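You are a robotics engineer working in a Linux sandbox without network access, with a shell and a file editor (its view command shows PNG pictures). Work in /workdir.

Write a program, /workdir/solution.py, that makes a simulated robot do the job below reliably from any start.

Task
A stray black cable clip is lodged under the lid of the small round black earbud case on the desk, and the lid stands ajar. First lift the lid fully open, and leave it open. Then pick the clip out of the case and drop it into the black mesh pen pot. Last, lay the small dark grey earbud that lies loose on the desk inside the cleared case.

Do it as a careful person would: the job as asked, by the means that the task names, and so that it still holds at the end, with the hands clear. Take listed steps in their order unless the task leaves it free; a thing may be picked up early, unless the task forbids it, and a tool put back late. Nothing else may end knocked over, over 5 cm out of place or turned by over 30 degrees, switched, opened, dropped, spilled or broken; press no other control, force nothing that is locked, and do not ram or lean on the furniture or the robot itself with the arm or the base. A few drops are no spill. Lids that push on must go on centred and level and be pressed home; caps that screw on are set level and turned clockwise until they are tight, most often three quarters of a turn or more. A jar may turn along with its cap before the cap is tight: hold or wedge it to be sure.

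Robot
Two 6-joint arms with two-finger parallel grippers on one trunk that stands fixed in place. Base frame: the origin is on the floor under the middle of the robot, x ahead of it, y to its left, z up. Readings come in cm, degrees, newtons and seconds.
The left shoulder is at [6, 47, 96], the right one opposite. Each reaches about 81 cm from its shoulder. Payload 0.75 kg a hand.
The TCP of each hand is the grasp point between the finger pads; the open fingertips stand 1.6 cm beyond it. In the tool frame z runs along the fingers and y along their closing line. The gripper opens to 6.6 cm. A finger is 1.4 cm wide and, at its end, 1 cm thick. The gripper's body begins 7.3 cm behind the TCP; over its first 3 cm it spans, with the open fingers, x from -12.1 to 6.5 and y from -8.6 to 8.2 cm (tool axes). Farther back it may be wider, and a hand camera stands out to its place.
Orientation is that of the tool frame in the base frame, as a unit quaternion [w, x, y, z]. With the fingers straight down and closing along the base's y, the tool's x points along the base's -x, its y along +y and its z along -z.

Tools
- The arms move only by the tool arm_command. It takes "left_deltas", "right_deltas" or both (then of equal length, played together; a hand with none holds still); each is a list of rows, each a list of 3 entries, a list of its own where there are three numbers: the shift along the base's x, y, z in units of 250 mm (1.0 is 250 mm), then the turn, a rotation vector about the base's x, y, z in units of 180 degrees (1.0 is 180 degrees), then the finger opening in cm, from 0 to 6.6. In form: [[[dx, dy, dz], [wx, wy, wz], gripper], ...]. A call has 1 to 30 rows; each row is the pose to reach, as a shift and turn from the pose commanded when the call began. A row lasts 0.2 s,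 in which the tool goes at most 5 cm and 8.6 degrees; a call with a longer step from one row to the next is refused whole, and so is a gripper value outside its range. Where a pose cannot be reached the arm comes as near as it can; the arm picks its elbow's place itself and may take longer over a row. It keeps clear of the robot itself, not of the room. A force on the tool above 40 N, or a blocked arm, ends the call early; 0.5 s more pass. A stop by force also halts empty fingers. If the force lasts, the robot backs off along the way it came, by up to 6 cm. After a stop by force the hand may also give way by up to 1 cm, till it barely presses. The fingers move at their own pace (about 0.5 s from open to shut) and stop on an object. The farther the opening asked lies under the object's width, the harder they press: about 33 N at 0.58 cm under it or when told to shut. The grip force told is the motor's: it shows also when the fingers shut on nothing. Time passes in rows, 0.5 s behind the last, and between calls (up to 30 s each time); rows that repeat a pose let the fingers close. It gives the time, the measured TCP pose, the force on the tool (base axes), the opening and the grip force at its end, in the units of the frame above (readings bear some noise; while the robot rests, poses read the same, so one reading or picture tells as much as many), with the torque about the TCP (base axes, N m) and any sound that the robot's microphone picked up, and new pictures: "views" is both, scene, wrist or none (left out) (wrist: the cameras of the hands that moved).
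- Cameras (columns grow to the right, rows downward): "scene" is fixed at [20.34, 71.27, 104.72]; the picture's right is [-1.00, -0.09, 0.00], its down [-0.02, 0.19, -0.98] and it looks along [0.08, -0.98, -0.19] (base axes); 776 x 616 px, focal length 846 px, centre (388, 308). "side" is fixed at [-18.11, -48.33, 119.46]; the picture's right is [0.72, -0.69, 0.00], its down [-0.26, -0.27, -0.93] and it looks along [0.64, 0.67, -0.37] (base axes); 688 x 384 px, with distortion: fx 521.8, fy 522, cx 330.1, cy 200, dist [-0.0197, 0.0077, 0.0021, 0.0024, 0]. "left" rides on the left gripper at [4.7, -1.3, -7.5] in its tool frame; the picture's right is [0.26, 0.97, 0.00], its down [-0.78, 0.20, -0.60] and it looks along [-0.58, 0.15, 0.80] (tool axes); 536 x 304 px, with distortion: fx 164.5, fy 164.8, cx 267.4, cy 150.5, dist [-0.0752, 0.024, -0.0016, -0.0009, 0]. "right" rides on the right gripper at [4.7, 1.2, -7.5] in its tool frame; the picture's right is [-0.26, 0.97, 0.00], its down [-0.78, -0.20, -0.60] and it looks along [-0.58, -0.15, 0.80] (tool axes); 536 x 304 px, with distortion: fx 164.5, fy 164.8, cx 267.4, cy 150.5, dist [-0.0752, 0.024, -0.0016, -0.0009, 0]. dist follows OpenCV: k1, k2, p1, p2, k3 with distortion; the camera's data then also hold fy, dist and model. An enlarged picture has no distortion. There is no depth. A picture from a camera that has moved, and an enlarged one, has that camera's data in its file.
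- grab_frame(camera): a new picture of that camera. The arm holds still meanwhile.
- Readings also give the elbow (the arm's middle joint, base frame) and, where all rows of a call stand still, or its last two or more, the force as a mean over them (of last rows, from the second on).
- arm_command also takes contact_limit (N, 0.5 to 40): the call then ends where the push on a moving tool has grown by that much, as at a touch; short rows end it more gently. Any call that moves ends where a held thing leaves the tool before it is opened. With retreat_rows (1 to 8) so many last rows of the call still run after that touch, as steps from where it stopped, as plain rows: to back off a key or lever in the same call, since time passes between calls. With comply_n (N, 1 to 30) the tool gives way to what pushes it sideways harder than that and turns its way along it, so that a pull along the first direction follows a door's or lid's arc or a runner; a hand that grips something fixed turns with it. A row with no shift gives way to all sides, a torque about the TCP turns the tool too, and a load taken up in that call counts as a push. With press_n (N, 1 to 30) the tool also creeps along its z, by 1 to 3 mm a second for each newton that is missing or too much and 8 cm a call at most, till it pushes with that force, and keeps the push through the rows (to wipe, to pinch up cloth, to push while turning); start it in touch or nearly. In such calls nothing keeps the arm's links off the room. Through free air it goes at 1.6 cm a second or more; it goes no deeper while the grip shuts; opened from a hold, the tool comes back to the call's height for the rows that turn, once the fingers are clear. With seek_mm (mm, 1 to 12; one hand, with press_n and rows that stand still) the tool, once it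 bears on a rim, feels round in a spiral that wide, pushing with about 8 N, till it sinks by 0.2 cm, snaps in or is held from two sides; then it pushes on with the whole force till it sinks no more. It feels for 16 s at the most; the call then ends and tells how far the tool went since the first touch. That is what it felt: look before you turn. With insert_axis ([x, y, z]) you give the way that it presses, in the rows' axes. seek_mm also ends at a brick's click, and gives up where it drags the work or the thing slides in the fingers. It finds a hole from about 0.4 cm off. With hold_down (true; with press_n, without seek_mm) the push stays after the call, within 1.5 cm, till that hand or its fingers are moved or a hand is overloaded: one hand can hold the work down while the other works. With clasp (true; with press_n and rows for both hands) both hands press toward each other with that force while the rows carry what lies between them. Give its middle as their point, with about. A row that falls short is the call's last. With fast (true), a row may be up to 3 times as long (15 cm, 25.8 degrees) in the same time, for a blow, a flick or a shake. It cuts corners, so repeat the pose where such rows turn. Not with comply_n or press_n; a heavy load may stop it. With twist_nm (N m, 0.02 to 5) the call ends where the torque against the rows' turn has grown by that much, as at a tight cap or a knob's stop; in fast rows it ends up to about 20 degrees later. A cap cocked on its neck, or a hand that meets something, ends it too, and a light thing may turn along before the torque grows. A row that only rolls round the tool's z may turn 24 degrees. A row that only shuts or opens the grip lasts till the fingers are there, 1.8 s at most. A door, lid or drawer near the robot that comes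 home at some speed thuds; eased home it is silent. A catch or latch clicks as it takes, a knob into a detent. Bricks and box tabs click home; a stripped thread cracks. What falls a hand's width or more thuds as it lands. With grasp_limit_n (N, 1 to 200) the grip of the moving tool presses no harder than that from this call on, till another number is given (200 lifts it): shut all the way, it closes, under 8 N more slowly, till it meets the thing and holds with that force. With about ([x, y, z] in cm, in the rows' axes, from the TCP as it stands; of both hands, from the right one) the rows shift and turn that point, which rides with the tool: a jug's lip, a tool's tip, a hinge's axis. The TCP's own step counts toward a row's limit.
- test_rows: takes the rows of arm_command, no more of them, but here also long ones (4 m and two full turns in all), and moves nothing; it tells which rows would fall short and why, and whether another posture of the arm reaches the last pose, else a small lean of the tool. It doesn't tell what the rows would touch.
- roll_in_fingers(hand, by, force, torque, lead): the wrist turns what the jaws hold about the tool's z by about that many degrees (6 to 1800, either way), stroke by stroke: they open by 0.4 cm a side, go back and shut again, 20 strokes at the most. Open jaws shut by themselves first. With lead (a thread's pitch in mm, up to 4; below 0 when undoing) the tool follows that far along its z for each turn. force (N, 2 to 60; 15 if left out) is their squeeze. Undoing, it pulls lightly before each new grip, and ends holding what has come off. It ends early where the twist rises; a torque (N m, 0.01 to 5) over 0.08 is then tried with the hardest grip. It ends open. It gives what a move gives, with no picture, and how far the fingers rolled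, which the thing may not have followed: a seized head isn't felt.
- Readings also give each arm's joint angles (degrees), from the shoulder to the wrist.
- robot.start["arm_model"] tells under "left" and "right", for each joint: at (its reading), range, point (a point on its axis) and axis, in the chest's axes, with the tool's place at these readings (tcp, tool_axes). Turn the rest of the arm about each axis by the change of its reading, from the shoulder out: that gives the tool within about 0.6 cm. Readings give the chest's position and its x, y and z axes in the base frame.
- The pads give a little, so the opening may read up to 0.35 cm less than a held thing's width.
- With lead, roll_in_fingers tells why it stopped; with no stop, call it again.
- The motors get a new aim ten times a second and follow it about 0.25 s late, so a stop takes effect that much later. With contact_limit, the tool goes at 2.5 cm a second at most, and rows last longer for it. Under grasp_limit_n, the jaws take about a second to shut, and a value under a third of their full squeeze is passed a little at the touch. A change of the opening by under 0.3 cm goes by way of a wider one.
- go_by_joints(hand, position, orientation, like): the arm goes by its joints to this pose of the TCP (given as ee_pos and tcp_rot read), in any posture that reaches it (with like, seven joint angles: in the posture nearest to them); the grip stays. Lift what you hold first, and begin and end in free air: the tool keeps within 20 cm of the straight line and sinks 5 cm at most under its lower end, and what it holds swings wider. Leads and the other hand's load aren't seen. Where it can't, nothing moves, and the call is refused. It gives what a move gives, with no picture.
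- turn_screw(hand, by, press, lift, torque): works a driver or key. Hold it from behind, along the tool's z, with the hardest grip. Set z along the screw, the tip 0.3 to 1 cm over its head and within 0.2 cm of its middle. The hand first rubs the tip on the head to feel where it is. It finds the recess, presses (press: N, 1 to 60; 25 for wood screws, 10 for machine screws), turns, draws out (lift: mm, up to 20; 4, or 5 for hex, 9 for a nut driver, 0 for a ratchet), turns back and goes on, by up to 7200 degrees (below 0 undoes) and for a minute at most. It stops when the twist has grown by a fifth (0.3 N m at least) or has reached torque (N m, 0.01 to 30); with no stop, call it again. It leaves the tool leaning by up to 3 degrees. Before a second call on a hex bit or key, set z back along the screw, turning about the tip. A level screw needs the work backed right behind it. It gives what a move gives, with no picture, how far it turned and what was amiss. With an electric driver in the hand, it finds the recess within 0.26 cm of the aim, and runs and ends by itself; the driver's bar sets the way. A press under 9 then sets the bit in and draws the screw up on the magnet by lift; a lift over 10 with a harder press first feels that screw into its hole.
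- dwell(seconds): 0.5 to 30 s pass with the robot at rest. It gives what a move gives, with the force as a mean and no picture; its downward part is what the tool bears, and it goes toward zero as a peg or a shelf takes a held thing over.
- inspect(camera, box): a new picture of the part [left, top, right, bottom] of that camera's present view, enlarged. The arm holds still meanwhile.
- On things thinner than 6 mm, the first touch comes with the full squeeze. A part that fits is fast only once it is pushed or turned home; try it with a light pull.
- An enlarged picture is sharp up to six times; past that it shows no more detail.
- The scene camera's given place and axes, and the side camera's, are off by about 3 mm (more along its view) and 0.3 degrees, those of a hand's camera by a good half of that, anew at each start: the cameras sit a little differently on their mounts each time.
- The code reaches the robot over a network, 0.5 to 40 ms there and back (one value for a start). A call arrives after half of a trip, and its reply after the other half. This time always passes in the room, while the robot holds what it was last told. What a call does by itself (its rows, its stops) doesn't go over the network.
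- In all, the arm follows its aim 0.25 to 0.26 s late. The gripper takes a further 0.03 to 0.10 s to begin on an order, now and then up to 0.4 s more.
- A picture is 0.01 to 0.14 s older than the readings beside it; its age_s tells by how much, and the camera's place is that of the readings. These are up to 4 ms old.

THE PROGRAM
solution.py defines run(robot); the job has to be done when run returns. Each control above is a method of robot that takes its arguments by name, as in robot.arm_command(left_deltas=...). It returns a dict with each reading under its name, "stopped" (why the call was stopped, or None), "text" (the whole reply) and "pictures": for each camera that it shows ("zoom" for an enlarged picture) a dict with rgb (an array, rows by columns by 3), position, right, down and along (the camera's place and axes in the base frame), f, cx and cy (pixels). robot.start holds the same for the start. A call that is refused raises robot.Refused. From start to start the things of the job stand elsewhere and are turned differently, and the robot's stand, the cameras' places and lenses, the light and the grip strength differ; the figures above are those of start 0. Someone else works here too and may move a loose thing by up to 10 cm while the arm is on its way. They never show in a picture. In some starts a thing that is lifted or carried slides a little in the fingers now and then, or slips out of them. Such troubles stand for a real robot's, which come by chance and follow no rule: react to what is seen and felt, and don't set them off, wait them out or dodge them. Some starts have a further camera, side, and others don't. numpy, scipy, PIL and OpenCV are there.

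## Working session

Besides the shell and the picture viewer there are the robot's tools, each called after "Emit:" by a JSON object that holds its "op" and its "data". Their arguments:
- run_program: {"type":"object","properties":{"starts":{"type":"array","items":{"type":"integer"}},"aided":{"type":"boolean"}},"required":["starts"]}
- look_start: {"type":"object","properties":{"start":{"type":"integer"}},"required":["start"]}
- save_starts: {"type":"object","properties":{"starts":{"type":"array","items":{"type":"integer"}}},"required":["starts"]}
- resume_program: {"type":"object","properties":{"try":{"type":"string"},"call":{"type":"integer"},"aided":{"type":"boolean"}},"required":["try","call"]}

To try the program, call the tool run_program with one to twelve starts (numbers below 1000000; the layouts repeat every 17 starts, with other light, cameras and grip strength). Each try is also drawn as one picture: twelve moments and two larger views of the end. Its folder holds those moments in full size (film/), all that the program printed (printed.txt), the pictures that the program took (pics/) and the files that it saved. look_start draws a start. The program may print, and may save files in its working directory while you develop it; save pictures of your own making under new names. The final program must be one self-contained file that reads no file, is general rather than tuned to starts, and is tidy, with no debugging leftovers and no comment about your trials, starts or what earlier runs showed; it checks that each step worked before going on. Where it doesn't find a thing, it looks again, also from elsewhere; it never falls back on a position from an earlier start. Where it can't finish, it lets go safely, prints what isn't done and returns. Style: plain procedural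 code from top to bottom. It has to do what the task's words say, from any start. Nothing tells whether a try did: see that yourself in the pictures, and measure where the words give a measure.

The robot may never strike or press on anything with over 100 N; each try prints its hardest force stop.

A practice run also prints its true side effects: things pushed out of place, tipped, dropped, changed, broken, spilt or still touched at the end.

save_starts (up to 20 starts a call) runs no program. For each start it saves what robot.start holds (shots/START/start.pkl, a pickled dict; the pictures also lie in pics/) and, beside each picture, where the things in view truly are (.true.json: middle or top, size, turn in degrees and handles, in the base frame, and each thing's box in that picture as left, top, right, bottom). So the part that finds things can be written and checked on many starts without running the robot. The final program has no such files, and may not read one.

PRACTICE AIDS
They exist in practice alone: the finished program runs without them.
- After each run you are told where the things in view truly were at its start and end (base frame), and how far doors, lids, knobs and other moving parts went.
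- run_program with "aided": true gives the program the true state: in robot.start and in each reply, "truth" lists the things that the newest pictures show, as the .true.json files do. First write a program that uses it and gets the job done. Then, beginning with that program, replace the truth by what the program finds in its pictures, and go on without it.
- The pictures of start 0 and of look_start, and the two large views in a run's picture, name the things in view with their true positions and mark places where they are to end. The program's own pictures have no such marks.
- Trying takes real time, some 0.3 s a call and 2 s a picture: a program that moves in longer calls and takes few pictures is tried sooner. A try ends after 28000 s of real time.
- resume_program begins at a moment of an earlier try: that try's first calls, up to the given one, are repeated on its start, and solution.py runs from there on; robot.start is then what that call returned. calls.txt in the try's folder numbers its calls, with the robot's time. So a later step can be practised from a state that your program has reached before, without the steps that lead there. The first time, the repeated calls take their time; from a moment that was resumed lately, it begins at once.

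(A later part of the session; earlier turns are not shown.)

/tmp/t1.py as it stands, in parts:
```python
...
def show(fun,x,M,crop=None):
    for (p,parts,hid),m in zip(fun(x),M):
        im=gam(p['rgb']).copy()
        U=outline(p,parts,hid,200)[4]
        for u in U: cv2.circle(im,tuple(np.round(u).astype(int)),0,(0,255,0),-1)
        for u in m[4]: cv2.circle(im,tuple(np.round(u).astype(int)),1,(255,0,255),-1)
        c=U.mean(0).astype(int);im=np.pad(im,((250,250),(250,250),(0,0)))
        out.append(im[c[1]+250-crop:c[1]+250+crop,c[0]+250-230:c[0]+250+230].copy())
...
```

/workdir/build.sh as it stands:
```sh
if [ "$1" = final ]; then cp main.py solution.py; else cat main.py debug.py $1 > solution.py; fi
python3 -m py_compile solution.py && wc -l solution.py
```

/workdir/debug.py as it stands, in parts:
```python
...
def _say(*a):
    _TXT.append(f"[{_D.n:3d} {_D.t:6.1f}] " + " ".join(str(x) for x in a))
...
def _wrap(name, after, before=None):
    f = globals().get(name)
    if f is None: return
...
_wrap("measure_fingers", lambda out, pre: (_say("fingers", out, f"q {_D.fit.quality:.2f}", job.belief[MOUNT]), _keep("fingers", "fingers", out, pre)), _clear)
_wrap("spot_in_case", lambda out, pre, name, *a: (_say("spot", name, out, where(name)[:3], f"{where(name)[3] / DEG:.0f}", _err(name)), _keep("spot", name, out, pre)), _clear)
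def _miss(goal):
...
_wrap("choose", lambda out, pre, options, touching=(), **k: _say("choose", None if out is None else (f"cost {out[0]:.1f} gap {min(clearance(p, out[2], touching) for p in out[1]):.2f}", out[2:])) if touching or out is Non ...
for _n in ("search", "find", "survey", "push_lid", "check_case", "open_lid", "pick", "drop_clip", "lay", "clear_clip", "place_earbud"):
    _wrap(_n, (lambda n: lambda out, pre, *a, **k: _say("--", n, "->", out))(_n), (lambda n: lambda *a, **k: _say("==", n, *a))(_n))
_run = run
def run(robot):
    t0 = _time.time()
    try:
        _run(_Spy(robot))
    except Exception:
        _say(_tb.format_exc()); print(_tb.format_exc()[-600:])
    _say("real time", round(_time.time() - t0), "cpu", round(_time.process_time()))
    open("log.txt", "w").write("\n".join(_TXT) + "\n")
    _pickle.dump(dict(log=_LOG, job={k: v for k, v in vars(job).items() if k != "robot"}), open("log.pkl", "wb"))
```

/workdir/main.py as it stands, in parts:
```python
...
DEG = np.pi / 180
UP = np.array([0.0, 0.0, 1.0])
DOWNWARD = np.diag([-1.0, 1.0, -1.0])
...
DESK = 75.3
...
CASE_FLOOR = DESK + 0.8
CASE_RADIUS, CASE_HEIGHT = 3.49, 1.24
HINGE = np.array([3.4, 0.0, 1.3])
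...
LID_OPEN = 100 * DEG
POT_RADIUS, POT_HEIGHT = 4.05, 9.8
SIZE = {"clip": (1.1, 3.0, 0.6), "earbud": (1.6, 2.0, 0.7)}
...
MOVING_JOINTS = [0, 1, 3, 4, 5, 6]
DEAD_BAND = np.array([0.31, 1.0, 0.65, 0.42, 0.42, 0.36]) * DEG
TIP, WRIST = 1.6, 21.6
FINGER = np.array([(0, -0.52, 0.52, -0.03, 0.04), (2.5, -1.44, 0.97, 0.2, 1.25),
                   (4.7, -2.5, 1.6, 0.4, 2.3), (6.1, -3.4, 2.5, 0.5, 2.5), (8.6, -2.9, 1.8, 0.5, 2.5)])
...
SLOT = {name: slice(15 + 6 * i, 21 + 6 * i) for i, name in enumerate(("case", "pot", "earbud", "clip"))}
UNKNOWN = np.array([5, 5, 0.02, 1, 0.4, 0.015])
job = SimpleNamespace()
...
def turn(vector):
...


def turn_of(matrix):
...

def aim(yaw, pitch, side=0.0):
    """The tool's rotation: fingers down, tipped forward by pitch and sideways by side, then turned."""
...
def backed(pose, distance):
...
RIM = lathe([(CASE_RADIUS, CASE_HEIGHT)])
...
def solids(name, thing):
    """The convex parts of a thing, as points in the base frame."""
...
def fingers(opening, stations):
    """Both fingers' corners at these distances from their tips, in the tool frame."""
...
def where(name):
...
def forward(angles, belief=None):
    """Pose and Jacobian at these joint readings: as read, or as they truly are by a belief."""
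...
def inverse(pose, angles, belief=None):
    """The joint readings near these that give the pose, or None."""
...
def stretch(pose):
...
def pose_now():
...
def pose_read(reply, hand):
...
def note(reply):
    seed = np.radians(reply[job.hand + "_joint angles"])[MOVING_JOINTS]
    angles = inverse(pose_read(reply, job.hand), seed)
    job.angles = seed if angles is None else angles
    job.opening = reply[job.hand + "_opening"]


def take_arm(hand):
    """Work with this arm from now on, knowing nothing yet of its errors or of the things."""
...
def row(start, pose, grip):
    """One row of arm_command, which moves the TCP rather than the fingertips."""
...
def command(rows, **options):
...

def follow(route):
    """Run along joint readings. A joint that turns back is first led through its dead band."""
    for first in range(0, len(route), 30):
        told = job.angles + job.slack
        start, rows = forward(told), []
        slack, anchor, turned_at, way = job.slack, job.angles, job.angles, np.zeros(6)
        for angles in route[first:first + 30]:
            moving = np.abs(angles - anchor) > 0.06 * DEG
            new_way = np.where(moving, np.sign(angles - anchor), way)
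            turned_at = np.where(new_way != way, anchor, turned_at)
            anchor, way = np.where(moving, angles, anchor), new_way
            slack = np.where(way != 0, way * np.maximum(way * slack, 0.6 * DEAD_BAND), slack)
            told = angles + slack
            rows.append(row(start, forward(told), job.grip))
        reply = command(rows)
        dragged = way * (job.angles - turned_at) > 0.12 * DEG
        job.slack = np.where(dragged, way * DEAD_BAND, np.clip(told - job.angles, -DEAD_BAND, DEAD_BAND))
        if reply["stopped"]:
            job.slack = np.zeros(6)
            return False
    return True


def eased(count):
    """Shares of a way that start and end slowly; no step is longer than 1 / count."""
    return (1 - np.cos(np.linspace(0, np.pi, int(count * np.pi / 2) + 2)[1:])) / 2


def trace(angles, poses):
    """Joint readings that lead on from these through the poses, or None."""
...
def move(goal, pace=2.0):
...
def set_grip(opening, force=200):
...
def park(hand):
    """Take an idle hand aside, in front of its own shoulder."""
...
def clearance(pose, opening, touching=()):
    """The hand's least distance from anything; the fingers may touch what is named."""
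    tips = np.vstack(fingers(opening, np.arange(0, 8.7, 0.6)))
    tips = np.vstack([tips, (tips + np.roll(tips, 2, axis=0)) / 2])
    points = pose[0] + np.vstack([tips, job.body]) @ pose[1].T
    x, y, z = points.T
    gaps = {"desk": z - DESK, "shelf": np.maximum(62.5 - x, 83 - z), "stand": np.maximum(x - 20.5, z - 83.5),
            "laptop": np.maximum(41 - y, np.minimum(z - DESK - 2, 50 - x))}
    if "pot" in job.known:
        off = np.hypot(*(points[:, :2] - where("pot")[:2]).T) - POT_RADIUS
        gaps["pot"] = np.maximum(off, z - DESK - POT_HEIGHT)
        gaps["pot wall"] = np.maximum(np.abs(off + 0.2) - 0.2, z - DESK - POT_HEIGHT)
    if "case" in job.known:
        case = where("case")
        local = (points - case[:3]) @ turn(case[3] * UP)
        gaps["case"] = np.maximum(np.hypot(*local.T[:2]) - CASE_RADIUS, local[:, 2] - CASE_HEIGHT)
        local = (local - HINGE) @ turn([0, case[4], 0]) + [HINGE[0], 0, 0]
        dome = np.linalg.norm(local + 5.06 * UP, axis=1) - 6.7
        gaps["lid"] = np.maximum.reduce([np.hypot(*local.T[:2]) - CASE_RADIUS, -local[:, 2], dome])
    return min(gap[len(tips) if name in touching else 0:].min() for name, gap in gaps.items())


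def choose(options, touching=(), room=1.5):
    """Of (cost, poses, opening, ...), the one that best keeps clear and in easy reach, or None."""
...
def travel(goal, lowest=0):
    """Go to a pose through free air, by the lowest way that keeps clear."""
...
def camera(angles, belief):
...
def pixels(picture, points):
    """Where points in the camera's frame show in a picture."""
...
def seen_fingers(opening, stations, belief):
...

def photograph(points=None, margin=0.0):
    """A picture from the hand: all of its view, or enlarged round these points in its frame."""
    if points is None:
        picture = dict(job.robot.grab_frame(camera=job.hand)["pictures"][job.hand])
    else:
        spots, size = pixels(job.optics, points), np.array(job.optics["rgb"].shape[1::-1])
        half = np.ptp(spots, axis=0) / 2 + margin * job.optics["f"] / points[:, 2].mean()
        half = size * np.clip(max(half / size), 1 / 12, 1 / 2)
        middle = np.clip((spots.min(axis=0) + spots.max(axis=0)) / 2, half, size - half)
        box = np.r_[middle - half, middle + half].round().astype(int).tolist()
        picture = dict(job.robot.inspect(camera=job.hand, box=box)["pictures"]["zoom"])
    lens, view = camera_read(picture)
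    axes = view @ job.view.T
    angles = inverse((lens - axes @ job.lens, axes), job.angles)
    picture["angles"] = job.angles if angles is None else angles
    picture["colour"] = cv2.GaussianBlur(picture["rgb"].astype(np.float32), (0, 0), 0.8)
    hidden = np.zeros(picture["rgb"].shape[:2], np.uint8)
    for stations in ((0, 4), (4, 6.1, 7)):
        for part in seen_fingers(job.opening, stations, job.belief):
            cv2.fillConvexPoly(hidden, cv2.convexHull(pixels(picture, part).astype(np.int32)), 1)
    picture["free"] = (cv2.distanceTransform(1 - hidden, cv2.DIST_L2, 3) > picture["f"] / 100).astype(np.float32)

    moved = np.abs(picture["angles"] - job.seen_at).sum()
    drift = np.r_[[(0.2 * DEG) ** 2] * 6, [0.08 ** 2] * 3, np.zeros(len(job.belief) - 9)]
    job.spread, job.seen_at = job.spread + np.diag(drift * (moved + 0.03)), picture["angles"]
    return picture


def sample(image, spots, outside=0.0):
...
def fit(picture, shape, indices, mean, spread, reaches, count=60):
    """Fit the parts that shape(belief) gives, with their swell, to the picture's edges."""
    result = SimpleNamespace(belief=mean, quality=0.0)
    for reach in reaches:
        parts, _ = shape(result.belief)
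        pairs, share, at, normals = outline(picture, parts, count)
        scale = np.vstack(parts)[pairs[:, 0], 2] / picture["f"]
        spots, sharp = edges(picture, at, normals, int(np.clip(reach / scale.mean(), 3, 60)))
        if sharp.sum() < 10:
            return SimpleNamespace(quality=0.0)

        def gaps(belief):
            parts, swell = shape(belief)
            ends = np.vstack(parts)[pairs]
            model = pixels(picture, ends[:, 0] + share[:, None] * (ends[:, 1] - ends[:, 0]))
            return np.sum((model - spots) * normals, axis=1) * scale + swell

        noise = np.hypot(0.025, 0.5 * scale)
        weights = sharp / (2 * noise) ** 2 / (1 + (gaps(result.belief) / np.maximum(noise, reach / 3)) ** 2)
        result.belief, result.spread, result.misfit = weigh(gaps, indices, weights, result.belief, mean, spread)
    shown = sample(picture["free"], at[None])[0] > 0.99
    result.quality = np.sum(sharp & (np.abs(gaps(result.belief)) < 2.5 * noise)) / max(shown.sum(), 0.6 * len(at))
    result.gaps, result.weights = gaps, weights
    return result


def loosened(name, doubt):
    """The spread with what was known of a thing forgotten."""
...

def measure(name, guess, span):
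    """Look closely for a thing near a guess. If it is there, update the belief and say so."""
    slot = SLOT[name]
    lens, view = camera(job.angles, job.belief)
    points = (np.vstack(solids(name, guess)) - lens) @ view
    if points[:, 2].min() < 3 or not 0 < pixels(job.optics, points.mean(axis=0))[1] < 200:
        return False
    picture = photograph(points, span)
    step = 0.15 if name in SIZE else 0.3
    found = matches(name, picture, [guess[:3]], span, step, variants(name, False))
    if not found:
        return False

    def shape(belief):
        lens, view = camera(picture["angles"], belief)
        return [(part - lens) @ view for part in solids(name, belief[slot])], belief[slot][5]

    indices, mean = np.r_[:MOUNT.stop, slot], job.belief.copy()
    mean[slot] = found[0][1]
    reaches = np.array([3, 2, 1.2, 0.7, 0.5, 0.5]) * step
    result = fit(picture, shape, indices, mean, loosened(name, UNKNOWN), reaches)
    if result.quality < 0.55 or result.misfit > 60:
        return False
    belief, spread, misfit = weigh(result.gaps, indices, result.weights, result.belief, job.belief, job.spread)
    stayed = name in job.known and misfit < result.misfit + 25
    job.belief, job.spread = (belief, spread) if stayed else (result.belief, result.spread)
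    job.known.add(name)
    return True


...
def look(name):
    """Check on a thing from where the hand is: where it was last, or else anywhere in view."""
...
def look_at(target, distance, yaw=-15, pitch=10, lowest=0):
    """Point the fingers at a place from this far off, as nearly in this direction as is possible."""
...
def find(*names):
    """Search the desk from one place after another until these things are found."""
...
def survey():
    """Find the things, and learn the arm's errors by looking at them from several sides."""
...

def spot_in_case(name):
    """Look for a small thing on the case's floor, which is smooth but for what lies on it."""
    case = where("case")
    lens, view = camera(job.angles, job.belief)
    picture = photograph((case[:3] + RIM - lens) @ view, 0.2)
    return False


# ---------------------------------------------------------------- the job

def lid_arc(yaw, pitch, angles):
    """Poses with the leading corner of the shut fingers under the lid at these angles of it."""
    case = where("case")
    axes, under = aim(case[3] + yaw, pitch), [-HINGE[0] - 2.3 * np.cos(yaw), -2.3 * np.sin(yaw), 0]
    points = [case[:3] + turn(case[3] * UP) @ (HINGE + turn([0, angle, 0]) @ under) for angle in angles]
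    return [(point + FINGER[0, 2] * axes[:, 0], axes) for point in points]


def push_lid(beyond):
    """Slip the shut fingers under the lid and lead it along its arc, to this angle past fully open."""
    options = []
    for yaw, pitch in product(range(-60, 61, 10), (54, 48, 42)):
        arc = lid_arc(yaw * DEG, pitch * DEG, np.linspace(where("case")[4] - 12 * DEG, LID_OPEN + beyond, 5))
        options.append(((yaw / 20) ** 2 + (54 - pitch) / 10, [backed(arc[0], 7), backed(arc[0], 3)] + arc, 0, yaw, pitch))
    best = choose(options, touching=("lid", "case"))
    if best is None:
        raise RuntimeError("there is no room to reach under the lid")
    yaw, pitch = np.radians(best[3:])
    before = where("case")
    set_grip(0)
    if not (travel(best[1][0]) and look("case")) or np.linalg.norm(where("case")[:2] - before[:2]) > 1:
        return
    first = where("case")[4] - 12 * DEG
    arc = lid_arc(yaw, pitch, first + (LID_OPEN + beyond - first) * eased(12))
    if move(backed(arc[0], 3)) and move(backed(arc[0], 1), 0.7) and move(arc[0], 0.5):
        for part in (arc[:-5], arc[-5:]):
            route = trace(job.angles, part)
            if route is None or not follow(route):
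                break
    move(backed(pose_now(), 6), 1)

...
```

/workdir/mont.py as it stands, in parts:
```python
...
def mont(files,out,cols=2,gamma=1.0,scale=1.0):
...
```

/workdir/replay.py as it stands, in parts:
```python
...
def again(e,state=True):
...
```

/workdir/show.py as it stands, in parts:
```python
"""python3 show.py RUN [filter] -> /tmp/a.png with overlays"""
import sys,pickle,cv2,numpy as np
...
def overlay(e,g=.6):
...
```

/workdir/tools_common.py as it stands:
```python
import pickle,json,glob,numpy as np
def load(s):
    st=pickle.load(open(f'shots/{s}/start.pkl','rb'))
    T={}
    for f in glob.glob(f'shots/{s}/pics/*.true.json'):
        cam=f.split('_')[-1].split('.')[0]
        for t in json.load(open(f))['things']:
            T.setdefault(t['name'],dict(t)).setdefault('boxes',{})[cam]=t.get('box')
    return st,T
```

```bash
cd /workdir; cat > /tmp/x.py <<'E'
import sys;sys.path.insert(0,'.')
from replay import *
from tools_common import load
class F:
    def __init__(s,st): s.start=st
    def dwell(s,seconds): return s.start
st,T=load(0);M.job.robot=F(st);M.take_arm('left')
D=pickle.load(open('runs/004_start0/servo.pkl','rb'))
E=[];prev=None
for i,(tag,p,R,r) in enumerate(D):
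    q0=np.radians(r['left_joint angles'])[M.MOVING_JOINTS];pr=M.pose_read(r,'left');f=M.forward(q0)
    e=np.r_[pr[0]-f[0],M.turn_of(pr[1]@f[1].T)];E.append(e*[1,1,1,57.3,57.3,57.3])
    W=np.array([1/.02]*3+[1/(.05*M.DEG)]*3);A=np.vstack([f[2]*W[:,None],np.eye(6)/(.03*M.DEG)]);q=q0+np.linalg.lstsq(A,np.r_[e*W,np.zeros(6)],rcond=None)[0]
    u=M.inverse((p+1.6*R[:,2],R),q)
    if (tag in('ax0',) and i<75) or tag=='rand': print(tag,'dq',((q-prev)/M.DEG).round(1),'lag',(u-q)/M.DEG,'str',round(M.stretch(f)))
    prev=q
E=np.array(E);np.set_printoptions(precision=3);print(E.mean(0),E.std(0))
E
python3 < /tmp/x.py
```

```text
ax0 dq [ 0.  -0.   0.4 -0.  -0.1  0. ] lag [ 0.29 -0.06 -0.52 -0.36  0.16  0.52] str 49
ax0 dq [ 0.2 -0.   0.5 -0.  -0.1  0.2] lag [ 0.27 -0.35 -0.5  -0.35  0.11  0.47] str 49
ax0 dq [ 0.   0.   0.4  0.  -0.2  0. ] lag [ 0.37 -0.65 -0.42 -0.37  0.12  0.6 ] str 49
ax0 dq [ 0.1 -0.1  0.4 -0.  -0.1  0.1] lag [ 0.43 -0.9  -0.36 -0.36  0.01  0.65] str 48
ax0 dq [ 0.2 -0.   0.5 -0.  -0.2  0.2] lag [ 0.37 -1.18 -0.36 -0.35  0.01  0.6 ] str 48
ax0 dq [ 0.2 -0.1  0.5  0.  -0.2  0.2] lag [ 0.34 -1.34 -0.38 -0.36  0.05  0.52] str 48
ax0 dq [ 0.1 -0.2  0.4 -0.  -0.2  0.1] lag [ 0.4  -1.43 -0.29 -0.35  0.07  0.57] str 48
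ax0 dq [ 0.2 -0.4  0.6  0.  -0.3  0.2] lag [ 0.4  -1.34 -0.43 -0.36  0.17  0.54] str 48
ax0 dq [ 0.1 -0.3  0.5 -0.  -0.2  0.1] lag [ 0.41 -1.32 -0.46 -0.35  0.19  0.58] str 48
ax0 dq [ 0.2 -0.2  0.4  0.  -0.2  0.3] lag [ 0.33 -1.42 -0.39 -0.35  0.22  0.45] str 48
ax0 dq [ 0.2 -0.4  0.4  0.  -0.1  0.1] lag [ 0.31 -1.36 -0.35 -0.35  0.15  0.48] str 47
ax0 dq [ 0.2 -0.3  0.6 -0.  -0.3  0.2] lag [ 0.26 -1.39 -0.46 -0.34  0.28  0.46] str 47
ax0 dq [ 0. -0.  0.  0.  0.  0.] lag [ 0.1  -1.1  -0.93 -0.34  0.45  0.31] str 47
ax0 dq [-0.  -0.1  0.  -0.   0.  -0. ] lag [-0.05 -0.76 -1.41 -0.34  0.62  0.16] str 47
ax0 dq [-0.2  0.  -0.4  0.   0.2 -0.2] lag [-0.01 -0.47 -1.47 -0.35  0.6   0.17] str 47
ax0 dq [-0.1 -0.  -0.5 -0.   0.2 -0.1] lag [-0.04 -0.16 -1.45 -0.35  0.58  0.13] str 48
ax0 dq [-0.3  0.  -0.3 -0.   0.1 -0.2] lag [ 0.09  0.12 -1.62 -0.33  0.67  0.2 ] str 48
ax0 dq [-0.1  0.  -0.7  0.   0.3 -0.2] lag [ 0.06  0.4  -1.4  -0.36  0.55  0.23] str 48
ax0 dq [-0.1  0.  -0.3 -0.   0.1 -0. ] lag [-0.02  0.65 -1.62 -0.34  0.64  0.09] str 48
ax0 dq [-0.1  0.  -0.8  0.   0.3 -0.2] lag [-0.03  0.94 -1.34 -0.36  0.5   0.14] str 48
ax0 dq [-0.2  0.3 -0.5  0.   0.1 -0.1] lag [-0.02  0.9  -1.36 -0.37  0.58  0.11] str 48
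ax0 dq [-0.1  0.3 -0.5 -0.   0.3 -0.1] lag [-0.07  0.91 -1.31 -0.35  0.5   0.09] str 48
ax0 dq [-0.2  0.2 -0.4 -0.   0.1 -0.3] lag [-0.    1.02 -1.43 -0.35  0.59  0.22] str 49
ax0 dq [-0.   0.4 -0.5  0.   0.2 -0. ] lag [-0.12  0.97 -1.43 -0.35  0.57  0.08] str 49
ax0 dq [-0.1  0.4 -0.5  0.   0.1 -0.1] lag [-0.12  0.86 -1.43 -0.37  0.67  0.05] str 49
ax0 dq [-0.2  0.2 -0.3 -0.   0.1 -0.2] lag [-0.11  1.01 -1.68 -0.36  0.77  0.1 ] str 49
rand dq [ 4.6 -0.1  0.  -4.  -2.2  9.4] lag [ 0.29  0.95 -1.43 -0.39  0.14  0.47] str 48
rand dq [-11.4 -13.7  16.   11.9  -8.5 -19.8] lag [-0.13 -0.8  -0.7   0.05  0.26  0.  ] str 42
rand dq [  9.9  16.5 -31.4  -5.3  15.8  10.3] lag [ 0.3   1.57 -2.51 -0.67  1.04  0.43] str 52
rand dq [  7.6  -5.4  23.1 -15.2  -3.1  18.9] lag [ 0.14 -0.99 -0.34 -0.42  0.09  0.47] str 45
rand dq [-10.2  -5.5  -6.2  16.2  -0.9 -17.4] lag [-0.3  -1.46 -1.26  0.36  0.45 -0.43] str 47
rand dq [ 1.1 11.1 -7.8 -5.8  6.7  4.2] lag [ 0.32  0.98 -1.74 -0.4   0.89  0.28] str 50
rand dq [  1.1 -16.6  16.6 -14.9  -1.1  15.2] lag [ 0.04 -1.34  0.06 -0.42  0.54  0.39] str 44
rand dq [ -4.   15.7 -19.   26.9   7.5  -7.1] lag [-0.41  1.28 -1.55  0.7   0.38 -0.65] str 51
rand dq [ -2.6 -28.   35.6  -0.1 -19.7 -16.1] lag [ 0.03 -0.64  0.15 -0.21 -0.52 -0.06] str 38
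rand dq [ 17.2  19.7 -22.8 -21.8   5.5  14.5] lag [ 0.5   1.34 -1.95 -0.61  0.92  0.74] str 47
rand dq [ -8.    3.8  -1.1  17.2  -0.8 -11.1] lag [-0.33  1.1  -1.32  0.27  0.16 -0.34] str 47
rand dq [-17.7 -21.1  30.1  16.6 -13.7 -20.1] lag [-0.   -0.45 -0.34 -0.04 -0.47  0.02] str 35
rand dq [  4.7  17.4 -29.3 -19.4  33.2   0.3] lag [ 0.51  1.05 -1.28 -0.71  0.4  -0.06] str 47
rand dq [  9.4  17.8 -33.6 -14.6  11.1  14.6] lag [ 0.58  0.76 -1.21 -0.79  0.46  0.89] str 56
rand dq [ -2.9 -19.9  34.3  11.2 -17.3  13.9] lag [-0.13 -1.03 -0.28  0.09  0.05  0.49] str 46
rand dq [ -3.9   7.8  -2.1 -12.9  -9.8 -15.6] lag [-0.12  0.9  -1.36 -0.81 -0.1   0.16] str 47
rand dq [  2.2 -30.5  28.6  12.9 -13.8  -8.3] lag [ 0.37 -0.79  0.69 -0.3  -1.11  0.35] str 36
rand dq [-11.5  27.  -27.7  12.5  16.6 -14.8] lag [ 0.15  1.26 -1.67 -0.09  0.6  -0.09] str 47
rand dq [ 20.4 -17.1  20.1 -17.4  -8.2  38.5] lag [ 0.69 -0.78  0.05 -0.66  0.09  1.07] str 39
rand dq [-12.8  20.9 -36.2  17.5  22.4 -11.2] lag [-0.09  1.61 -2.55  0.41  1.27 -0.01] str 52
rand dq [ 13.3  -6.5  11.2 -16.2  -4.9  -2.7] lag [ 0.44 -1.26 -0.27 -0.89  0.19  0.25] str 48
rand dq [ -5.5  15.9 -15.6   5.   -3.9   0.2] lag [-0.01  1.36 -2.44  0.03  0.72  0.37] str 53
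rand dq [-5.4 -0.1  1.7  2.9  8.1 -0.9] lag [-0.1  -1.28 -1.13  0.04  1.19  0.09] str 52
rand dq [-6.1 -2.2  1.9 19.9 -9.1 -8.1] lag [ 0.06 -1.57 -0.53  0.3   0.13  0.12] str 52
rand dq [  6.8 -19.   35.  -26.7 -19.2  -4.7] lag [ 0.64 -1.23 -0.14 -1.1  -0.01  1.04] str 40
rand dq [12.5 -0.5 -1.7  6.2  1.8 17.8] lag [ 0.4   0.78 -1.39 -0.07  0.07  0.74] str 41
rand dq [ -5.7  22.3 -49.1  -4.8  27.9  -7. ] lag [-0.08  1.29 -2.47 -0.62  1.35  0.15] str 56
rand dq [-11.5 -27.3  45.6   4.6 -22.   13.1] lag [-0.13 -1.22  0.49  0.17 -0.37  0.16] str 42
rand dq [  7.3  29.9 -41.6  -7.7  29.8   2.7] lag [ 0.37  1.48 -2.01 -0.43  0.75  0.18] str 55
rand dq [ -4.7 -13.9  20.8  -0.2 -18.8 -25.5] lag [ 0.11 -1.89  0.3  -0.21 -0.39 -0.  ] str 49
rand dq [  8.4   2.9   0.7   0.4 -14.3  26.9] lag [ 0.42  1.07 -1.29 -0.43  0.1   0.58] str 49
rand dq [-12.1 -11.3  14.2  14.6  14.3 -19.5] lag [-0.16 -0.99 -0.43 -0.14  0.68  0.04] str 44
rand dq [ 19.2  13.6 -30.6 -16.2  13.8  17.1] lag [ 0.36  1.16 -2.15 -0.32  1.    0.36] str 54
rand dq [-17.2   0.5   7.8  12.3 -12.2 -21.9] lag [-0.09  1.06 -0.64  0.18 -0.1  -0.37] str 52
rand dq [  9.6 -11.7  12.3 -13.1  -0.9  19.5] lag [ 0.25 -0.86 -0.84 -0.81  0.94  0.43] str 48
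rand dq [ -3.7   0.6  12.3  16.7   1.5 -17. ] lag [-0.21  0.86 -0.26  0.02  0.71 -0.07] str 44
rand dq [ -4.9   0.3 -14.3 -11.1  -5.7  -1.7] lag [-0.09  0.24 -1.35 -0.46 -0.    0.06] str 49
rand dq [-1.6  6.6 -4.8  9.4  4.  -0.9] lag [ 0.    0.98 -1.51  0.09  0.81  0.18] str 50
rand dq [  7.7  -6.4  12.4  -8.5 -16.1   8.4] lag [ 0.55 -1.09 -0.32 -0.86 -0.48  0.9 ] str 46
rand dq [ -2.3 -18.2  25.9   8.  -12.4 -16.3] lag [-0.43 -1.3   0.74 -0.07 -0.86 -0.28] str 36
[ 0.005 -0.012  0.007 -0.007 -0.001  0.008] [0.024 0.026 0.03  0.056 0.062 0.052]
```

```bash
cd /workdir; cat > /tmp/x.py <<'E'
import sys;sys.path.insert(0,'.')
from replay import *
L=show.load('008_start0');ims=[]
for e in L:
    if e['kind']=='spot':
        p=e['pic'];ims.append((255*(p['rgb']/255.)**.5).astype('uint8'))
        l=np.log(cv2.GaussianBlur(p['rgb'].astype(np.float32).mean(2),(0,0),1.5)+8);g=np.hypot(cv2.Sobel(l,-1,1,0),cv2.Sobel(l,-1,0,1))/8
        ims.append(np.clip(g*4000,0,255).astype('uint8')[...,None].repeat(3,2))
mont(ims,'/tmp/a.png',2,1,1.2)
E
python3 < /tmp/x.py
```

```text
(no output)
```

View /tmp/a.png

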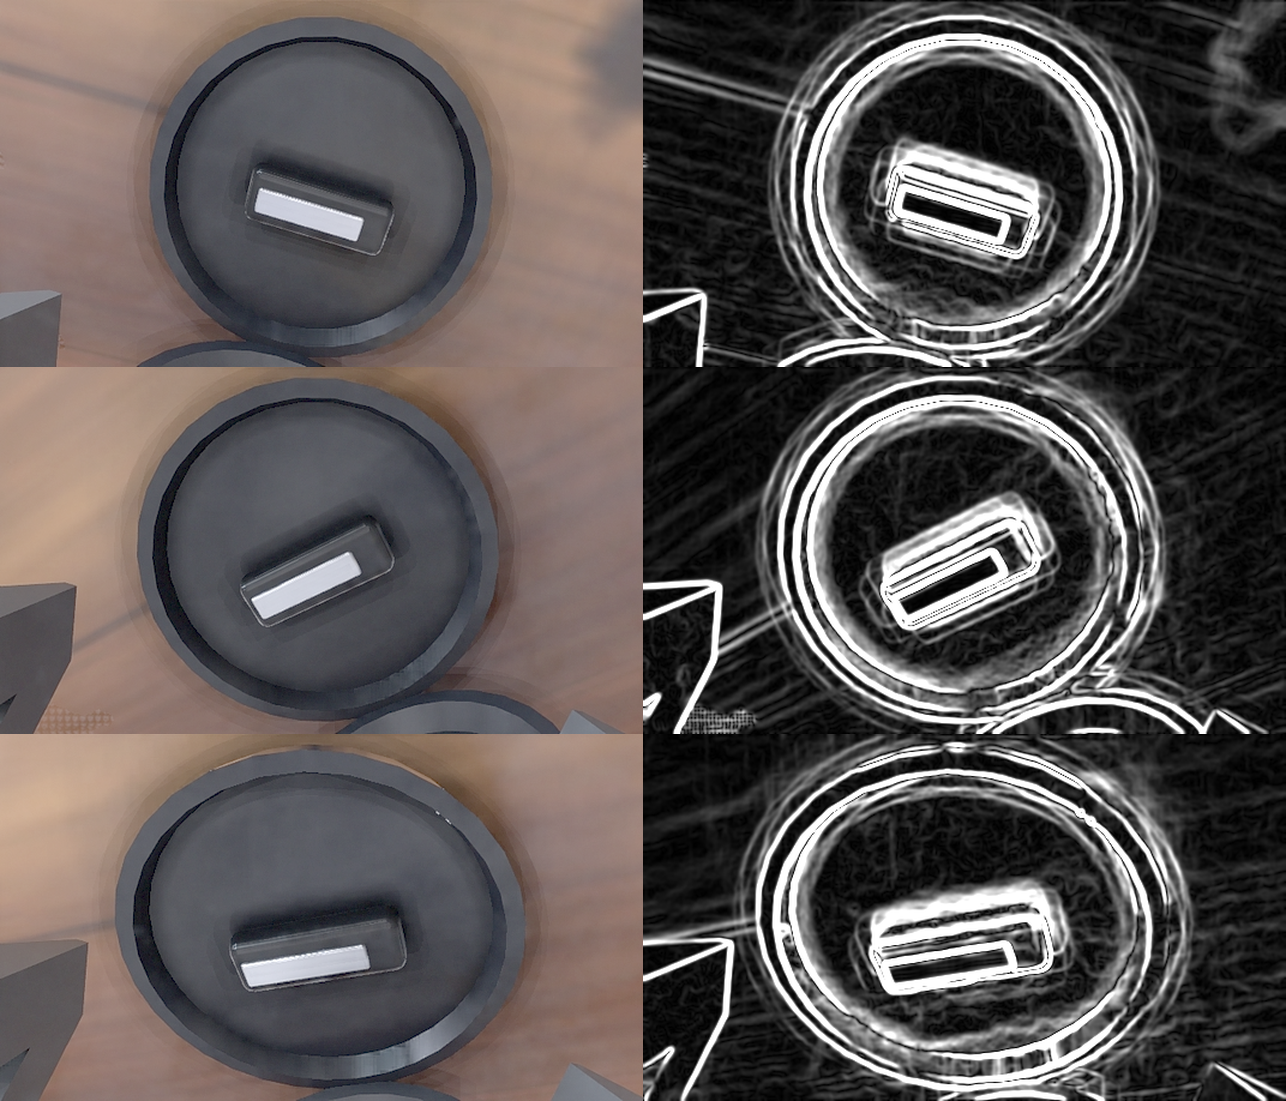

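```bash
cd /workdir; python3 - <<'E'
s=open('main.py').read()
s=s.replace('DEAD_BAND = np.array([0.31, 1.0, 0.65, 0.42, 0.42, 0.36]) * DEG','DEAD_BAND = np.array([0.23, 1.15, 0.58, 0.25, 0.25, 0.23]) * DEG')
s=s.replace('''    seed = np.radians(reply[job.hand + "_joint angles"])[MOVING_JOINTS]
    angles = inverse(pose_read(reply, job.hand), seed)
    job.angles = seed if angles is None else angles
''','''    """Take over the joint readings, refined by the finer reading of the hand's place."""
    angles = np.radians(reply[job.hand + "_joint angles"])[MOVING_JOINTS]
    place, _, jacobian = forward(angles)
    job.angles = angles + np.linalg.pinv(jacobian[:3]) @ (pose_read(reply, job.hand)[0] - place)
''')
a=s.index('def follow(');b=s.index('def eased(')
s=s[:a]+'''def follow(route):
    """Run along joint readings. A joint that turns back is first led through its dead band."""
    route = route + route[-1:]
    for first in range(0, len(route), 30):
        band = DEAD_BAND * min(1, stretch(pose_now()) / 50) ** np.array([0, 1, 1, 0, 0, 0])
        start, rows = forward(job.angles + job.slack), []
        slack, anchor, turned_at, way = job.slack, job.angles, job.angles, np.zeros(6)
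        for angles in route[first:first + 30]:
            moving = np.abs(angles - anchor) > NEGLIGIBLE
            new_way = np.where(moving, np.sign(angles - anchor), way)
            turned_at = np.where(new_way != way, anchor, turned_at)
            anchor, way = np.where(moving, angles, anchor), new_way
            slack = np.where(way != 0, way * np.maximum(way * slack, 0.7 * band), slack)
            rows.append(row(start, forward(angles + slack), job.grip))
        reply = command(rows)
        dragged = way * (job.angles - turned_at) > 0.12 * DEG
        job.slack = np.where(dragged, way * band, np.clip(angles + slack - job.angles, -band, band))
        if reply["stopped"]:
            return False
    return True


'''+s[b:]
s=s.replace('TIP, WRIST = 1.6, 21.6','NEGLIGIBLE = np.array([0.1, 0.08, 0.18, 0.25, 0.25, 0.4]) * DEG\nTIP, WRIST = 1.6, 21.6')
s=s.replace('''        gaps["case"] = np.maximum(np.hypot(*local.T[:2]) - CASE_RADIUS, local[:, 2] - CASE_HEIGHT)
''','''        off = np.hypot(*local.T[:2]) - CASE_RADIUS
        gaps["case"] = np.maximum(off, local[:, 2] - CASE_HEIGHT)
        gaps["rim"] = np.maximum(np.abs(off + 0.2) - 0.2, local[:, 2] - CASE_HEIGHT)
''')
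a=s.index('    hidden = np.zeros(picture["rgb"]');b=s.index('\n    moved = np.abs(')
s=s[:a]+'    picture["free"] = unhidden(picture)\n'+s[b:]
s=s.replace('''def photograph(''','''def unhidden(picture):
    """1 where the fingers leave a picture free, else 0."""
    free = np.ones(picture["rgb"].shape[:2], np.uint8)
    for stations in ((0, 4), (4, 6.1, 7)):
        for part in seen_fingers(job.opening, stations, job.belief):
            cv2.fillConvexPoly(free, cv2.convexHull(pixels(picture, part).astype(np.int32)), 0)
    return (cv2.distanceTransform(free, cv2.DIST_L2, 3) > picture["f"] / 100).astype(np.float32)


def photograph(''')
s=s.replace('''    slot = SLOT[name]
    lens, view = camera(job.angles, job.belief)
    points = (np.vstack(solids(name, guess)) - lens) @ view
    if points[:, 2].min() < 3 or not 0 < pixels(job.optics, points.mean(axis=0))[1] < 200:
        return False
    picture = photograph(points, span)
''','''    slot, points = SLOT[name], in_view(name, guess)
    if len(points) == 0:
        return False
    picture = photograph(points, span)
''')
s=s.replace('''def measure(name''','''def in_view(name, thing, share=0.35):
    """The thing's points that the camera can see, in its frame; none if they are less than this share."""
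    lens, view = camera(job.angles, job.belief)
    points = (np.vstack(solids(name, thing)) - lens) @ view
    shown = (points[:, 2] > 3) & (sample(unhidden(job.optics), pixels(job.optics, points)[None])[0] > 0.99)
    return points[shown & (shown.mean() >= share)]


def measure(name''')
s=s.replace('max(shown.sum(), 0.6 * len(at))','max(shown.sum(), 0.5 * len(at))')
a=s.index('def spot_in_case(')
s=s[:a]+'''def spot_in_case(name):
    """Look for a small thing on the case's floor, which is smooth but for what lies on it."""
    case, (width, length, height) = where("case"), SIZE[name]
    lens, view = camera(job.angles, job.belief)
    picture = photograph((case[:3] + RIM - lens) @ view, 0.2)
    x, y = np.meshgrid(*[np.linspace(-3.6, 3.6, 181)] * 2)
    spots = pixels(picture, (np.dstack([case[0] + x, case[1] + y, 0 * x + CASE_FLOOR + height / 2]) - lens) @ view)
    floor = (np.hypot(x, y) < 2.6) & (sample(picture["free"], spots) > 0.99)
    light = np.log(cv2.GaussianBlur(sample(picture["colour"], spots).mean(axis=2), (0, 0), 1) + 8)
    slope = (np.gradient(light, 0.04, axis=1) + 1j * np.gradient(light, 0.04, axis=0))
    if floor.sum() < 3000:
        return False
    busy = floor * np.clip((np.abs(slope) - 2.5 * np.percentile(np.abs(slope[floor]), 30)) / 1.2, 0, 1)
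    yaw = np.angle(np.sum(busy * np.exp(2j * np.angle(slope)))) / 2
    across, along = x * np.cos(yaw) + y * np.sin(yaw), y * np.cos(yaw) - x * np.sin(yaw)
    footprint = cv2.GaussianBlur(1.0 * (np.abs(across) < width / 2) * (np.abs(along) < length / 2), (0, 0), 6)
    response = cv2.filter2D(busy, -1, footprint / footprint.sum(), borderType=cv2.BORDER_CONSTANT)
    best = np.unravel_index(response.argmax(), response.shape)
    job.response = response[best]
    if response[best] < 0.15:
        return False
    job.belief[SLOT[name]] = case[0] + x[best], case[1] + y[best], CASE_FLOOR, yaw, 0, 0
    job.spread = loosened(name, UNKNOWN)
    return True


def check_case():
    """Look into the case from in front of it."""
    for _ in range(3):
        case = where("case")
        if not (look_at(case[:3] + UP, 10, case[3] / DEG - 15, 10) and look("case")):
            find("case")
        elif not shifted("case", case, 2):
            return
    raise RuntimeError("there is no good view into the case")


def shifted(name, before, limit):
    return np.linalg.norm(where(name)[:2] - before[:2]) > limit


def still_there(name):
    """Look at a thing once more; say whether it is where it was."""
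    before, case = where(name), where("case")
    if name in SIZE and before[2] > DESK + 0.4:
        seen = look("case") and not shifted("case", case, 0.6) and spot_in_case(name)
    else:
        seen = look(name)
    turned = abs(np.sin(where(name)[3] - before[3])) > 0.3 and name != "pot"
    return seen and not turned and not shifted(name, before, 0.8)


# ---------------------------------------------------------------- the lid

def lid_arc(yaw, pitch, angles):
    """Poses with the leading corner of the shut fingers under the lid at these angles of it."""
    case = where("case")
    axes, under = aim(case[3] + yaw, pitch), [-HINGE[0] - 2.3 * np.cos(yaw), -2.3 * np.sin(yaw), 0]
    points = [case[:3] + turn(case[3] * UP) @ (HINGE + turn([0, angle, 0]) @ under) for angle in angles]
    return [(point + FINGER[0, 2] * axes[:, 0], axes) for point in points]


def lid_path(yaw, pitch, shares):
    """Poses over and in front of the lid's gap, and then along its arc to a little past fully open."""
    first = max(where("case")[4] - 11 * DEG, 12 * DEG)
    arc = lid_arc(yaw, pitch, first + (LID_OPEN + 10 * DEG - first) * np.r_[0, shares])
    front = arc[0][0] - 2.6 * turn((where("case")[3] + yaw) * UP)[:, 0]
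    return [(front + 4.5 * UP, arc[0][1]), (front + UP, arc[0][1]), (front, arc[0][1])] + arc


def push_lid():
    """Slip the shut fingers under the lid and lead it open."""
    best = choose([((yaw / 20) ** 2 + (54 - pitch) / 10, lid_path(yaw * DEG, pitch * DEG, (0.25, 0.5, 0.75, 1)), 0,
                    yaw * DEG, pitch * DEG) for yaw, pitch in product(range(-60, 61, 10), (54, 48, 42))],
                  touching=("lid", "case", "rim"))
    if best is None:
        raise RuntimeError("there is no room to reach under the lid")
    set_grip(0)
    if not (travel(best[1][0]) and still_there("case")):
        return
    path = lid_path(*best[3:], eased(12))
    if move(path[1]) and move(path[2], 0.5) and move(path[3], 0.7):
        for part in (path[4:-5], path[-5:]):
            route = trace(job.angles, part)
            if route is None or not follow(route):
                break
    move(backed(pose_now(), 5), 1)
    set_grip(6.6)


def open_lid():
    for _ in range(6):
        if where("case")[4] > LID_OPEN - 4 * DEG:
            return
        push_lid()
        check_case()
    raise RuntimeError("the lid would not stay open")


# ---------------------------------------------------------------- picking and placing

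def grip_pose(place, yaw, pitch, side, opening):
    """The pose whose fingertips all but touch the support round a small thing at this place."""
    axes = aim(yaw, pitch, side)
    tip = place - 0.5 * np.clip(pitch / (35 * DEG), -1, 1) * axes[:, 0]
    tip[2] = place[2] + 0.08 - (np.vstack(fingers(opening, [0])) @ axes.T)[:, 2].min()
    return tip, axes


def choose_grip(place, ways):
    """Of (cost, yaw, pitch, side, opening), the best way for the fingers to come down to a place."""
    touching = ("desk", "case") if place[2] > DESK + 0.4 else ("desk",)
    options = []
    for cost, *way in ways:
        pose = grip_pose(place, *way)
        cost += abs(turn_of(pose[1] @ DOWNWARD)[2]) / 3
        options.append((cost, [backed(pose, back) for back in (7, 3.5, 1.5, 0)], way[3], way))
    return choose(options, touching, 1.2)


def plan_pick(name):
    thing = where(name)
    return choose_grip(thing[:3], [
        ((pitch / 25) ** 2 + abs(skew) / 10 + abs(side) / 5 + 0.5 * (quarter % 2 == 0),
         thing[3] + (90 * quarter + skew) * DEG, pitch * DEG, side * DEG, SIZE[name][1 - quarter % 2] + 1.3)
        for quarter, skew, pitch, side in product(range(4), (0, -14, 14), range(-48, 49, 8), (0, -7, 7))])


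def come_down(name, target):
    """Approach the pose that target() gives along the fingers, checking on a thing on the way."""
    if not (travel(backed(target(), 7)) and still_there(name) and move(backed(target(), 3.5), 1) and still_there(name)):
        return False
    return all(move(backed(target(), back), 0.5) for back in (1.8, 0.9, 0.35, 0))


def holding():
    return job.grip == 0 and job.opening > 0.3


def pick(name):
    """Take a small thing and lift it. Gives the pitch of the fingers, or None if that failed."""
    best = plan_pick(name)
    if best is None:
        raise RuntimeError("there is no room to grip the " + name)
    yaw, pitch, side, opening = best[3]
    skew = yaw - where(name)[3]
    set_grip(opening)

    def target():
        thing = where(name)
        return grip_pose(thing[:3], yaw + np.arcsin(np.sin(2 * (thing[3] + skew - yaw))) / 2, pitch, side, opening)

    if come_down(name, target):
        set_grip(0, 15)
        if abs(job.opening - (opening - 1.4)) > 0.5:
            set_grip(opening)
    if pose_now()[0][2] < DESK + 4:
        move(backed(pose_now(), 3.5), 0.7)
    return pitch if holding() else None


def lay(pitch, support, place):
    """Set what the fingers hold down at place(), on the desk or in the case, and let go."""
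    opening = job.opening + 0.9
    best = choose_grip(place(), [((by / 10) ** 2, yaw * DEG, pitch + by * DEG, 0, opening)
                                 for yaw, by in product(range(-180, 180, 15), (0, -8, 8, -16, 16, -24, 24))])
    if best is None:
        raise RuntimeError("there is no room to set the earbud down")
    lift = (0.05 + 0.8 * abs(np.sin(best[3][1] - pitch))) * UP
    if come_down(support, lambda: grip_pose(place() + lift, *best[3])) and holding():
        set_grip(opening)
    if pose_now()[0][2] < DESK + 4:
        move(backed(pose_now(), 3.5), 0.7)


def drop_in_pot():
    """Carry the clip into the pot's mouth and let go. Says whether it was let go there."""
    pot = where("pot")
    if not (look_at(pot[:3] + POT_HEIGHT * UP, 10, -30, 10) and holding()):
        return False
    if not look("pot"):
        find("pot")
    if shifted("pot", pot, 2):
        return False
    opening, inward = job.opening + 1, (job.shoulder - pot[:3]) * [1, 1, 0]

    def target(yaw, pitch, depth, near):
        mouth = where("pot")[:3] + (POT_HEIGHT - depth) * UP + near * inward / np.linalg.norm(inward)
        return mouth, aim(yaw * DEG, pitch * DEG)

    best = choose([(abs(way[0] + 30) / 60 + way[1] / 25 + (2 - way[2]) + 1.5 * way[3],
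                    [backed(target(*way), back) for back in (6, 3, 0)], opening, way)
                   for way in product(range(-90, 91, 15), range(0, 81, 10), (2, 0.5, -1), (0, 1.3))], ("pot",), 1.2)
    if best is None:
        raise RuntimeError("the pen pot is out of reach")
    let_go = (travel(best[1][0]) and holding() and still_there("pot")
              and move(backed(target(*best[3]), 2), 1) and move(target(*best[3]), 0.7) and holding())
    if let_go:
        set_grip(opening)
    move(backed(target(*best[3]), 8))
    return let_go and still_there("pot")


def locate(name):
    """Find a small thing that is not in the fingers: in the case, or else on the desk."""
    set_grip(6.6)
    check_case()
    if not spot_in_case(name):
        job.belief[SLOT[name]][2] = DESK
        job.known.discard(name)
        find(name)


def remove_clip():
    for _ in range(10):
        if not holding():
            locate("clip")
            pick("clip")
        if holding() and drop_in_pot():
            set_grip(6.6)
            photograph()
            check_case()
            if not spot_in_case("clip"):
                return
    raise RuntimeError("the clip could not be brought into the pen pot")


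def stow_earbud():
    pitch = None
    for _ in range(10):
        if not holding():
            pitch = pick("earbud")
        if holding():
            lay(pitch, "case", lambda: np.r_[where("case")[:2], CASE_FLOOR])
        if not holding():
            locate("earbud")
            if where("earbud")[2] > DESK + 0.4 and not shifted("earbud", where("case"), 1.2):
                return
    raise RuntimeError("the earbud could not be laid in the case")


def run(robot):
    job.robot = robot
    park("right")
    take_arm("left")
    survey()
    open_lid()
    remove_clip()
    stow_earbud()
'''
open('main.py','w').write(s)
d=open('debug.py').read()
d=d.replace('_say("spot", name, out,','_say("spot", name, out, f"{getattr(job, \'response\', 0):.2f}",')
d=d.replace('"pick", "drop_clip", "lay", "clear_clip", "place_earbud"','"pick", "drop_in_pot", "lay", "remove_clip", "stow_earbud", "locate"')
d=d.replace('''_run = run''','''_SERVO = []
_wrap("command", lambda out, pre, rows, **k: _SERVO.append((pre, rows, job.angles, job.opening, out["stopped"], out[job.hand + "_ft_force"])), lambda *a, **k: (job.angles, job.slack))
_run = run''').replace('dict(log=_LOG,','dict(log=_LOG, servo=_SERVO,')
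d=d.replace('''lambda *a, **k: _say("==", n, *a))''','''lambda *a, **k: _say("==", n, *[x for x in a if not callable(x)]))''')
open('debug.py','w').write(d)
E
cat > /tmp/x.py <<'E'
import sys;sys.path.insert(0,'.')
from replay import *
import time
L=show.load('008_start0');ims=[]
for e in L:
    if e['kind']=='spot':
        o=again(e);print(o['ok'],M.job.response,M.where('clip')[:2]-M.where('case')[:2],M.where('clip')[3]/M.DEG);ims.append(show.overlay(o))
mont(ims,'/tmp/a.png',3,1,1)
from tools_common import load
class F:
    def __init__(s,st): s.start=st
    def dwell(s,seconds): return s.start
for s in range(17):
    st,T=load(s);M.job.robot=F(st);M.take_arm('left');j=M.job;j.known={'pot','case'}
    j.belief[M.SLOT['case']][:3]=*T['earbud case']['centre'][:2],M.DESK
    j.belief[M.SLOT['pot']][:3]=*T['pen pot']['centre'][:2],M.DESK
    j.belief[M.SLOT['earbud']][:4]=*T['left earbud']['centre'][:2],M.DESK,T['left earbud']['yaw']*M.DEG
    j.belief[M.SLOT['clip']][:4]=*T['earbud case']['centre'][:2],M.CASE_FLOOR,0
    out=f'{s:2d}';t=time.time();D=M.DEG
    b=M.choose([((yaw / 20) ** 2 + (54 - pitch) / 10, M.lid_path(yaw * D, pitch * D, (0.25, 0.5, 0.75, 1)), 0,yaw, pitch) for yaw, pitch in M.product(range(-60, 61, 10), (54, 48, 42))],touching=("lid", "case", "rim"))
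    out+=f" lid {b[3:]} gap {min(M.clearance(p,0,('lid','case','rim')) for p in b[1]):.1f}" if b else ' lid NONE'
    j.belief[M.SLOT['case']][4]=100*D
    for n in('clip','earbud'):
        b=M.plan_pick(n)
        out+=f" | {n} {(np.array(b[3][:3])/D).round()} o{b[2]:.1f} gap {min(M.clearance(p,b[2],('desk','case') if n=='clip' else ('desk',)) for p in b[1]):.1f} str {M.stretch(b[1][-1]):.0f}" if b else f' | {n} NONE'
    print(out,f'{time.time()-t:.1f}s')
E
python3 < /tmp/x.py; sh build.sh
```

```text
True 0.7136546 [-0.48 -0.04] -1.5197216793611856
True 0.6968904 [-0.44  0.2 ] -3.4819565874520997
True 0.63675123 [-0.52  0.2 ] -3.791132784195543
 0 lid (20, 42) gap 1.1 | clip [90.  0.  0.] o2.4 gap 0.6 str 49 | earbud [-5. 16. -7.] o3.3 gap 1.2 str 57 1.1s
 1 lid (20, 42) gap 0.3 | clip [90.  0.  0.] o2.4 gap 0.6 str 45 | earbud [367. -16.   0.] o2.9 gap 1.6 str 53 0.9s
 2 lid (0, 48) gap 1.7 | clip [270.   8.   7.] o2.4 gap 1.0 str 51 | earbud [430. -24.  -7.] o2.9 gap 1.1 str 56 0.8s
 3 lid (0, 54) gap 1.8 | clip [90.  0.  0.] o2.4 gap 0.6 str 54 | earbud [177. -16.   7.] o2.9 gap 1.0 str 57 0.7s
 4 lid (-20, 54) gap 1.8 | clip [90.  0.  0.] o2.4 gap 0.6 str 50 | earbud NONE 1.9s
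 5 lid (0, 54) gap 1.8 | clip [90.  0.  0.] o2.4 gap 0.6 str 47 | earbud [41.  0.  0.] o2.9 gap 4.7 str 55 0.7s
 6 lid (0, 54) gap 1.8 | clip [90.  0.  0.] o2.4 gap 0.6 str 49 | earbud [177. -16.   0.] o2.9 gap 1.0 str 56 0.7s
 7 lid (-10, 54) gap 1.7 | clip [270.   0.   0.] o2.4 gap 0.6 str 49 | earbud NONE 1.6s
 8 lid (0, 54) gap 1.8 | clip [90.  0.  0.] o2.4 gap 0.6 str 46 | earbud [-64.  24.  -7.] o3.3 gap 0.7 str 56 0.8s
 9 lid (0, 48) gap 1.7 | clip [90.  0.  0.] o2.4 gap 0.6 str 42 | earbud [342.  16.   0.] o3.3 gap 3.2 str 55 0.9s
10 lid (-10, 42) gap 0.9 | clip [90.  0.  0.] o2.4 gap 0.6 str 39 | earbud [17.  8.  0.] o2.9 gap 0.6 str 37 1.0s
11 lid (0, 54) gap 1.8 | clip [90.  0.  0.] o2.4 gap 0.6 str 50 | earbud [443.   0.   0.] o2.9 gap 4.8 str 52 0.5s
12 lid (0, 54) gap 1.8 | clip [90.  0.  0.] o2.4 gap 0.6 str 49 | earbud [398.   0.   0.] o2.9 gap 1.2 str 55 0.8s
13 lid (0, 48) gap 1.7 | clip [90.  0.  0.] o2.4 gap 0.6 str 46 | earbud [406.   8.   0.] o2.9 gap 1.1 str 42 0.7s
14 lid (0, 48) gap 1.7 | clip [90.  0.  0.] o2.4 gap 0.6 str 40 | earbud [193.  24.   7.] o3.3 gap 0.3 str 51 2.2s
15 lid (0, 48) gap 1.7 | clip [90.  0.  0.] o2.4 gap 0.6 str 43 | earbud [270.  32.   0.] o2.9 gap 3.4 str 55 0.6s
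16 lid (10, 48) gap 1.4 | clip [90.  0.  0.] o2.4 gap 0.6 str 37 | earbud [347.   0.   0.] o2.9 gap 3.7 str 45 0.9s
994 solution.py
```

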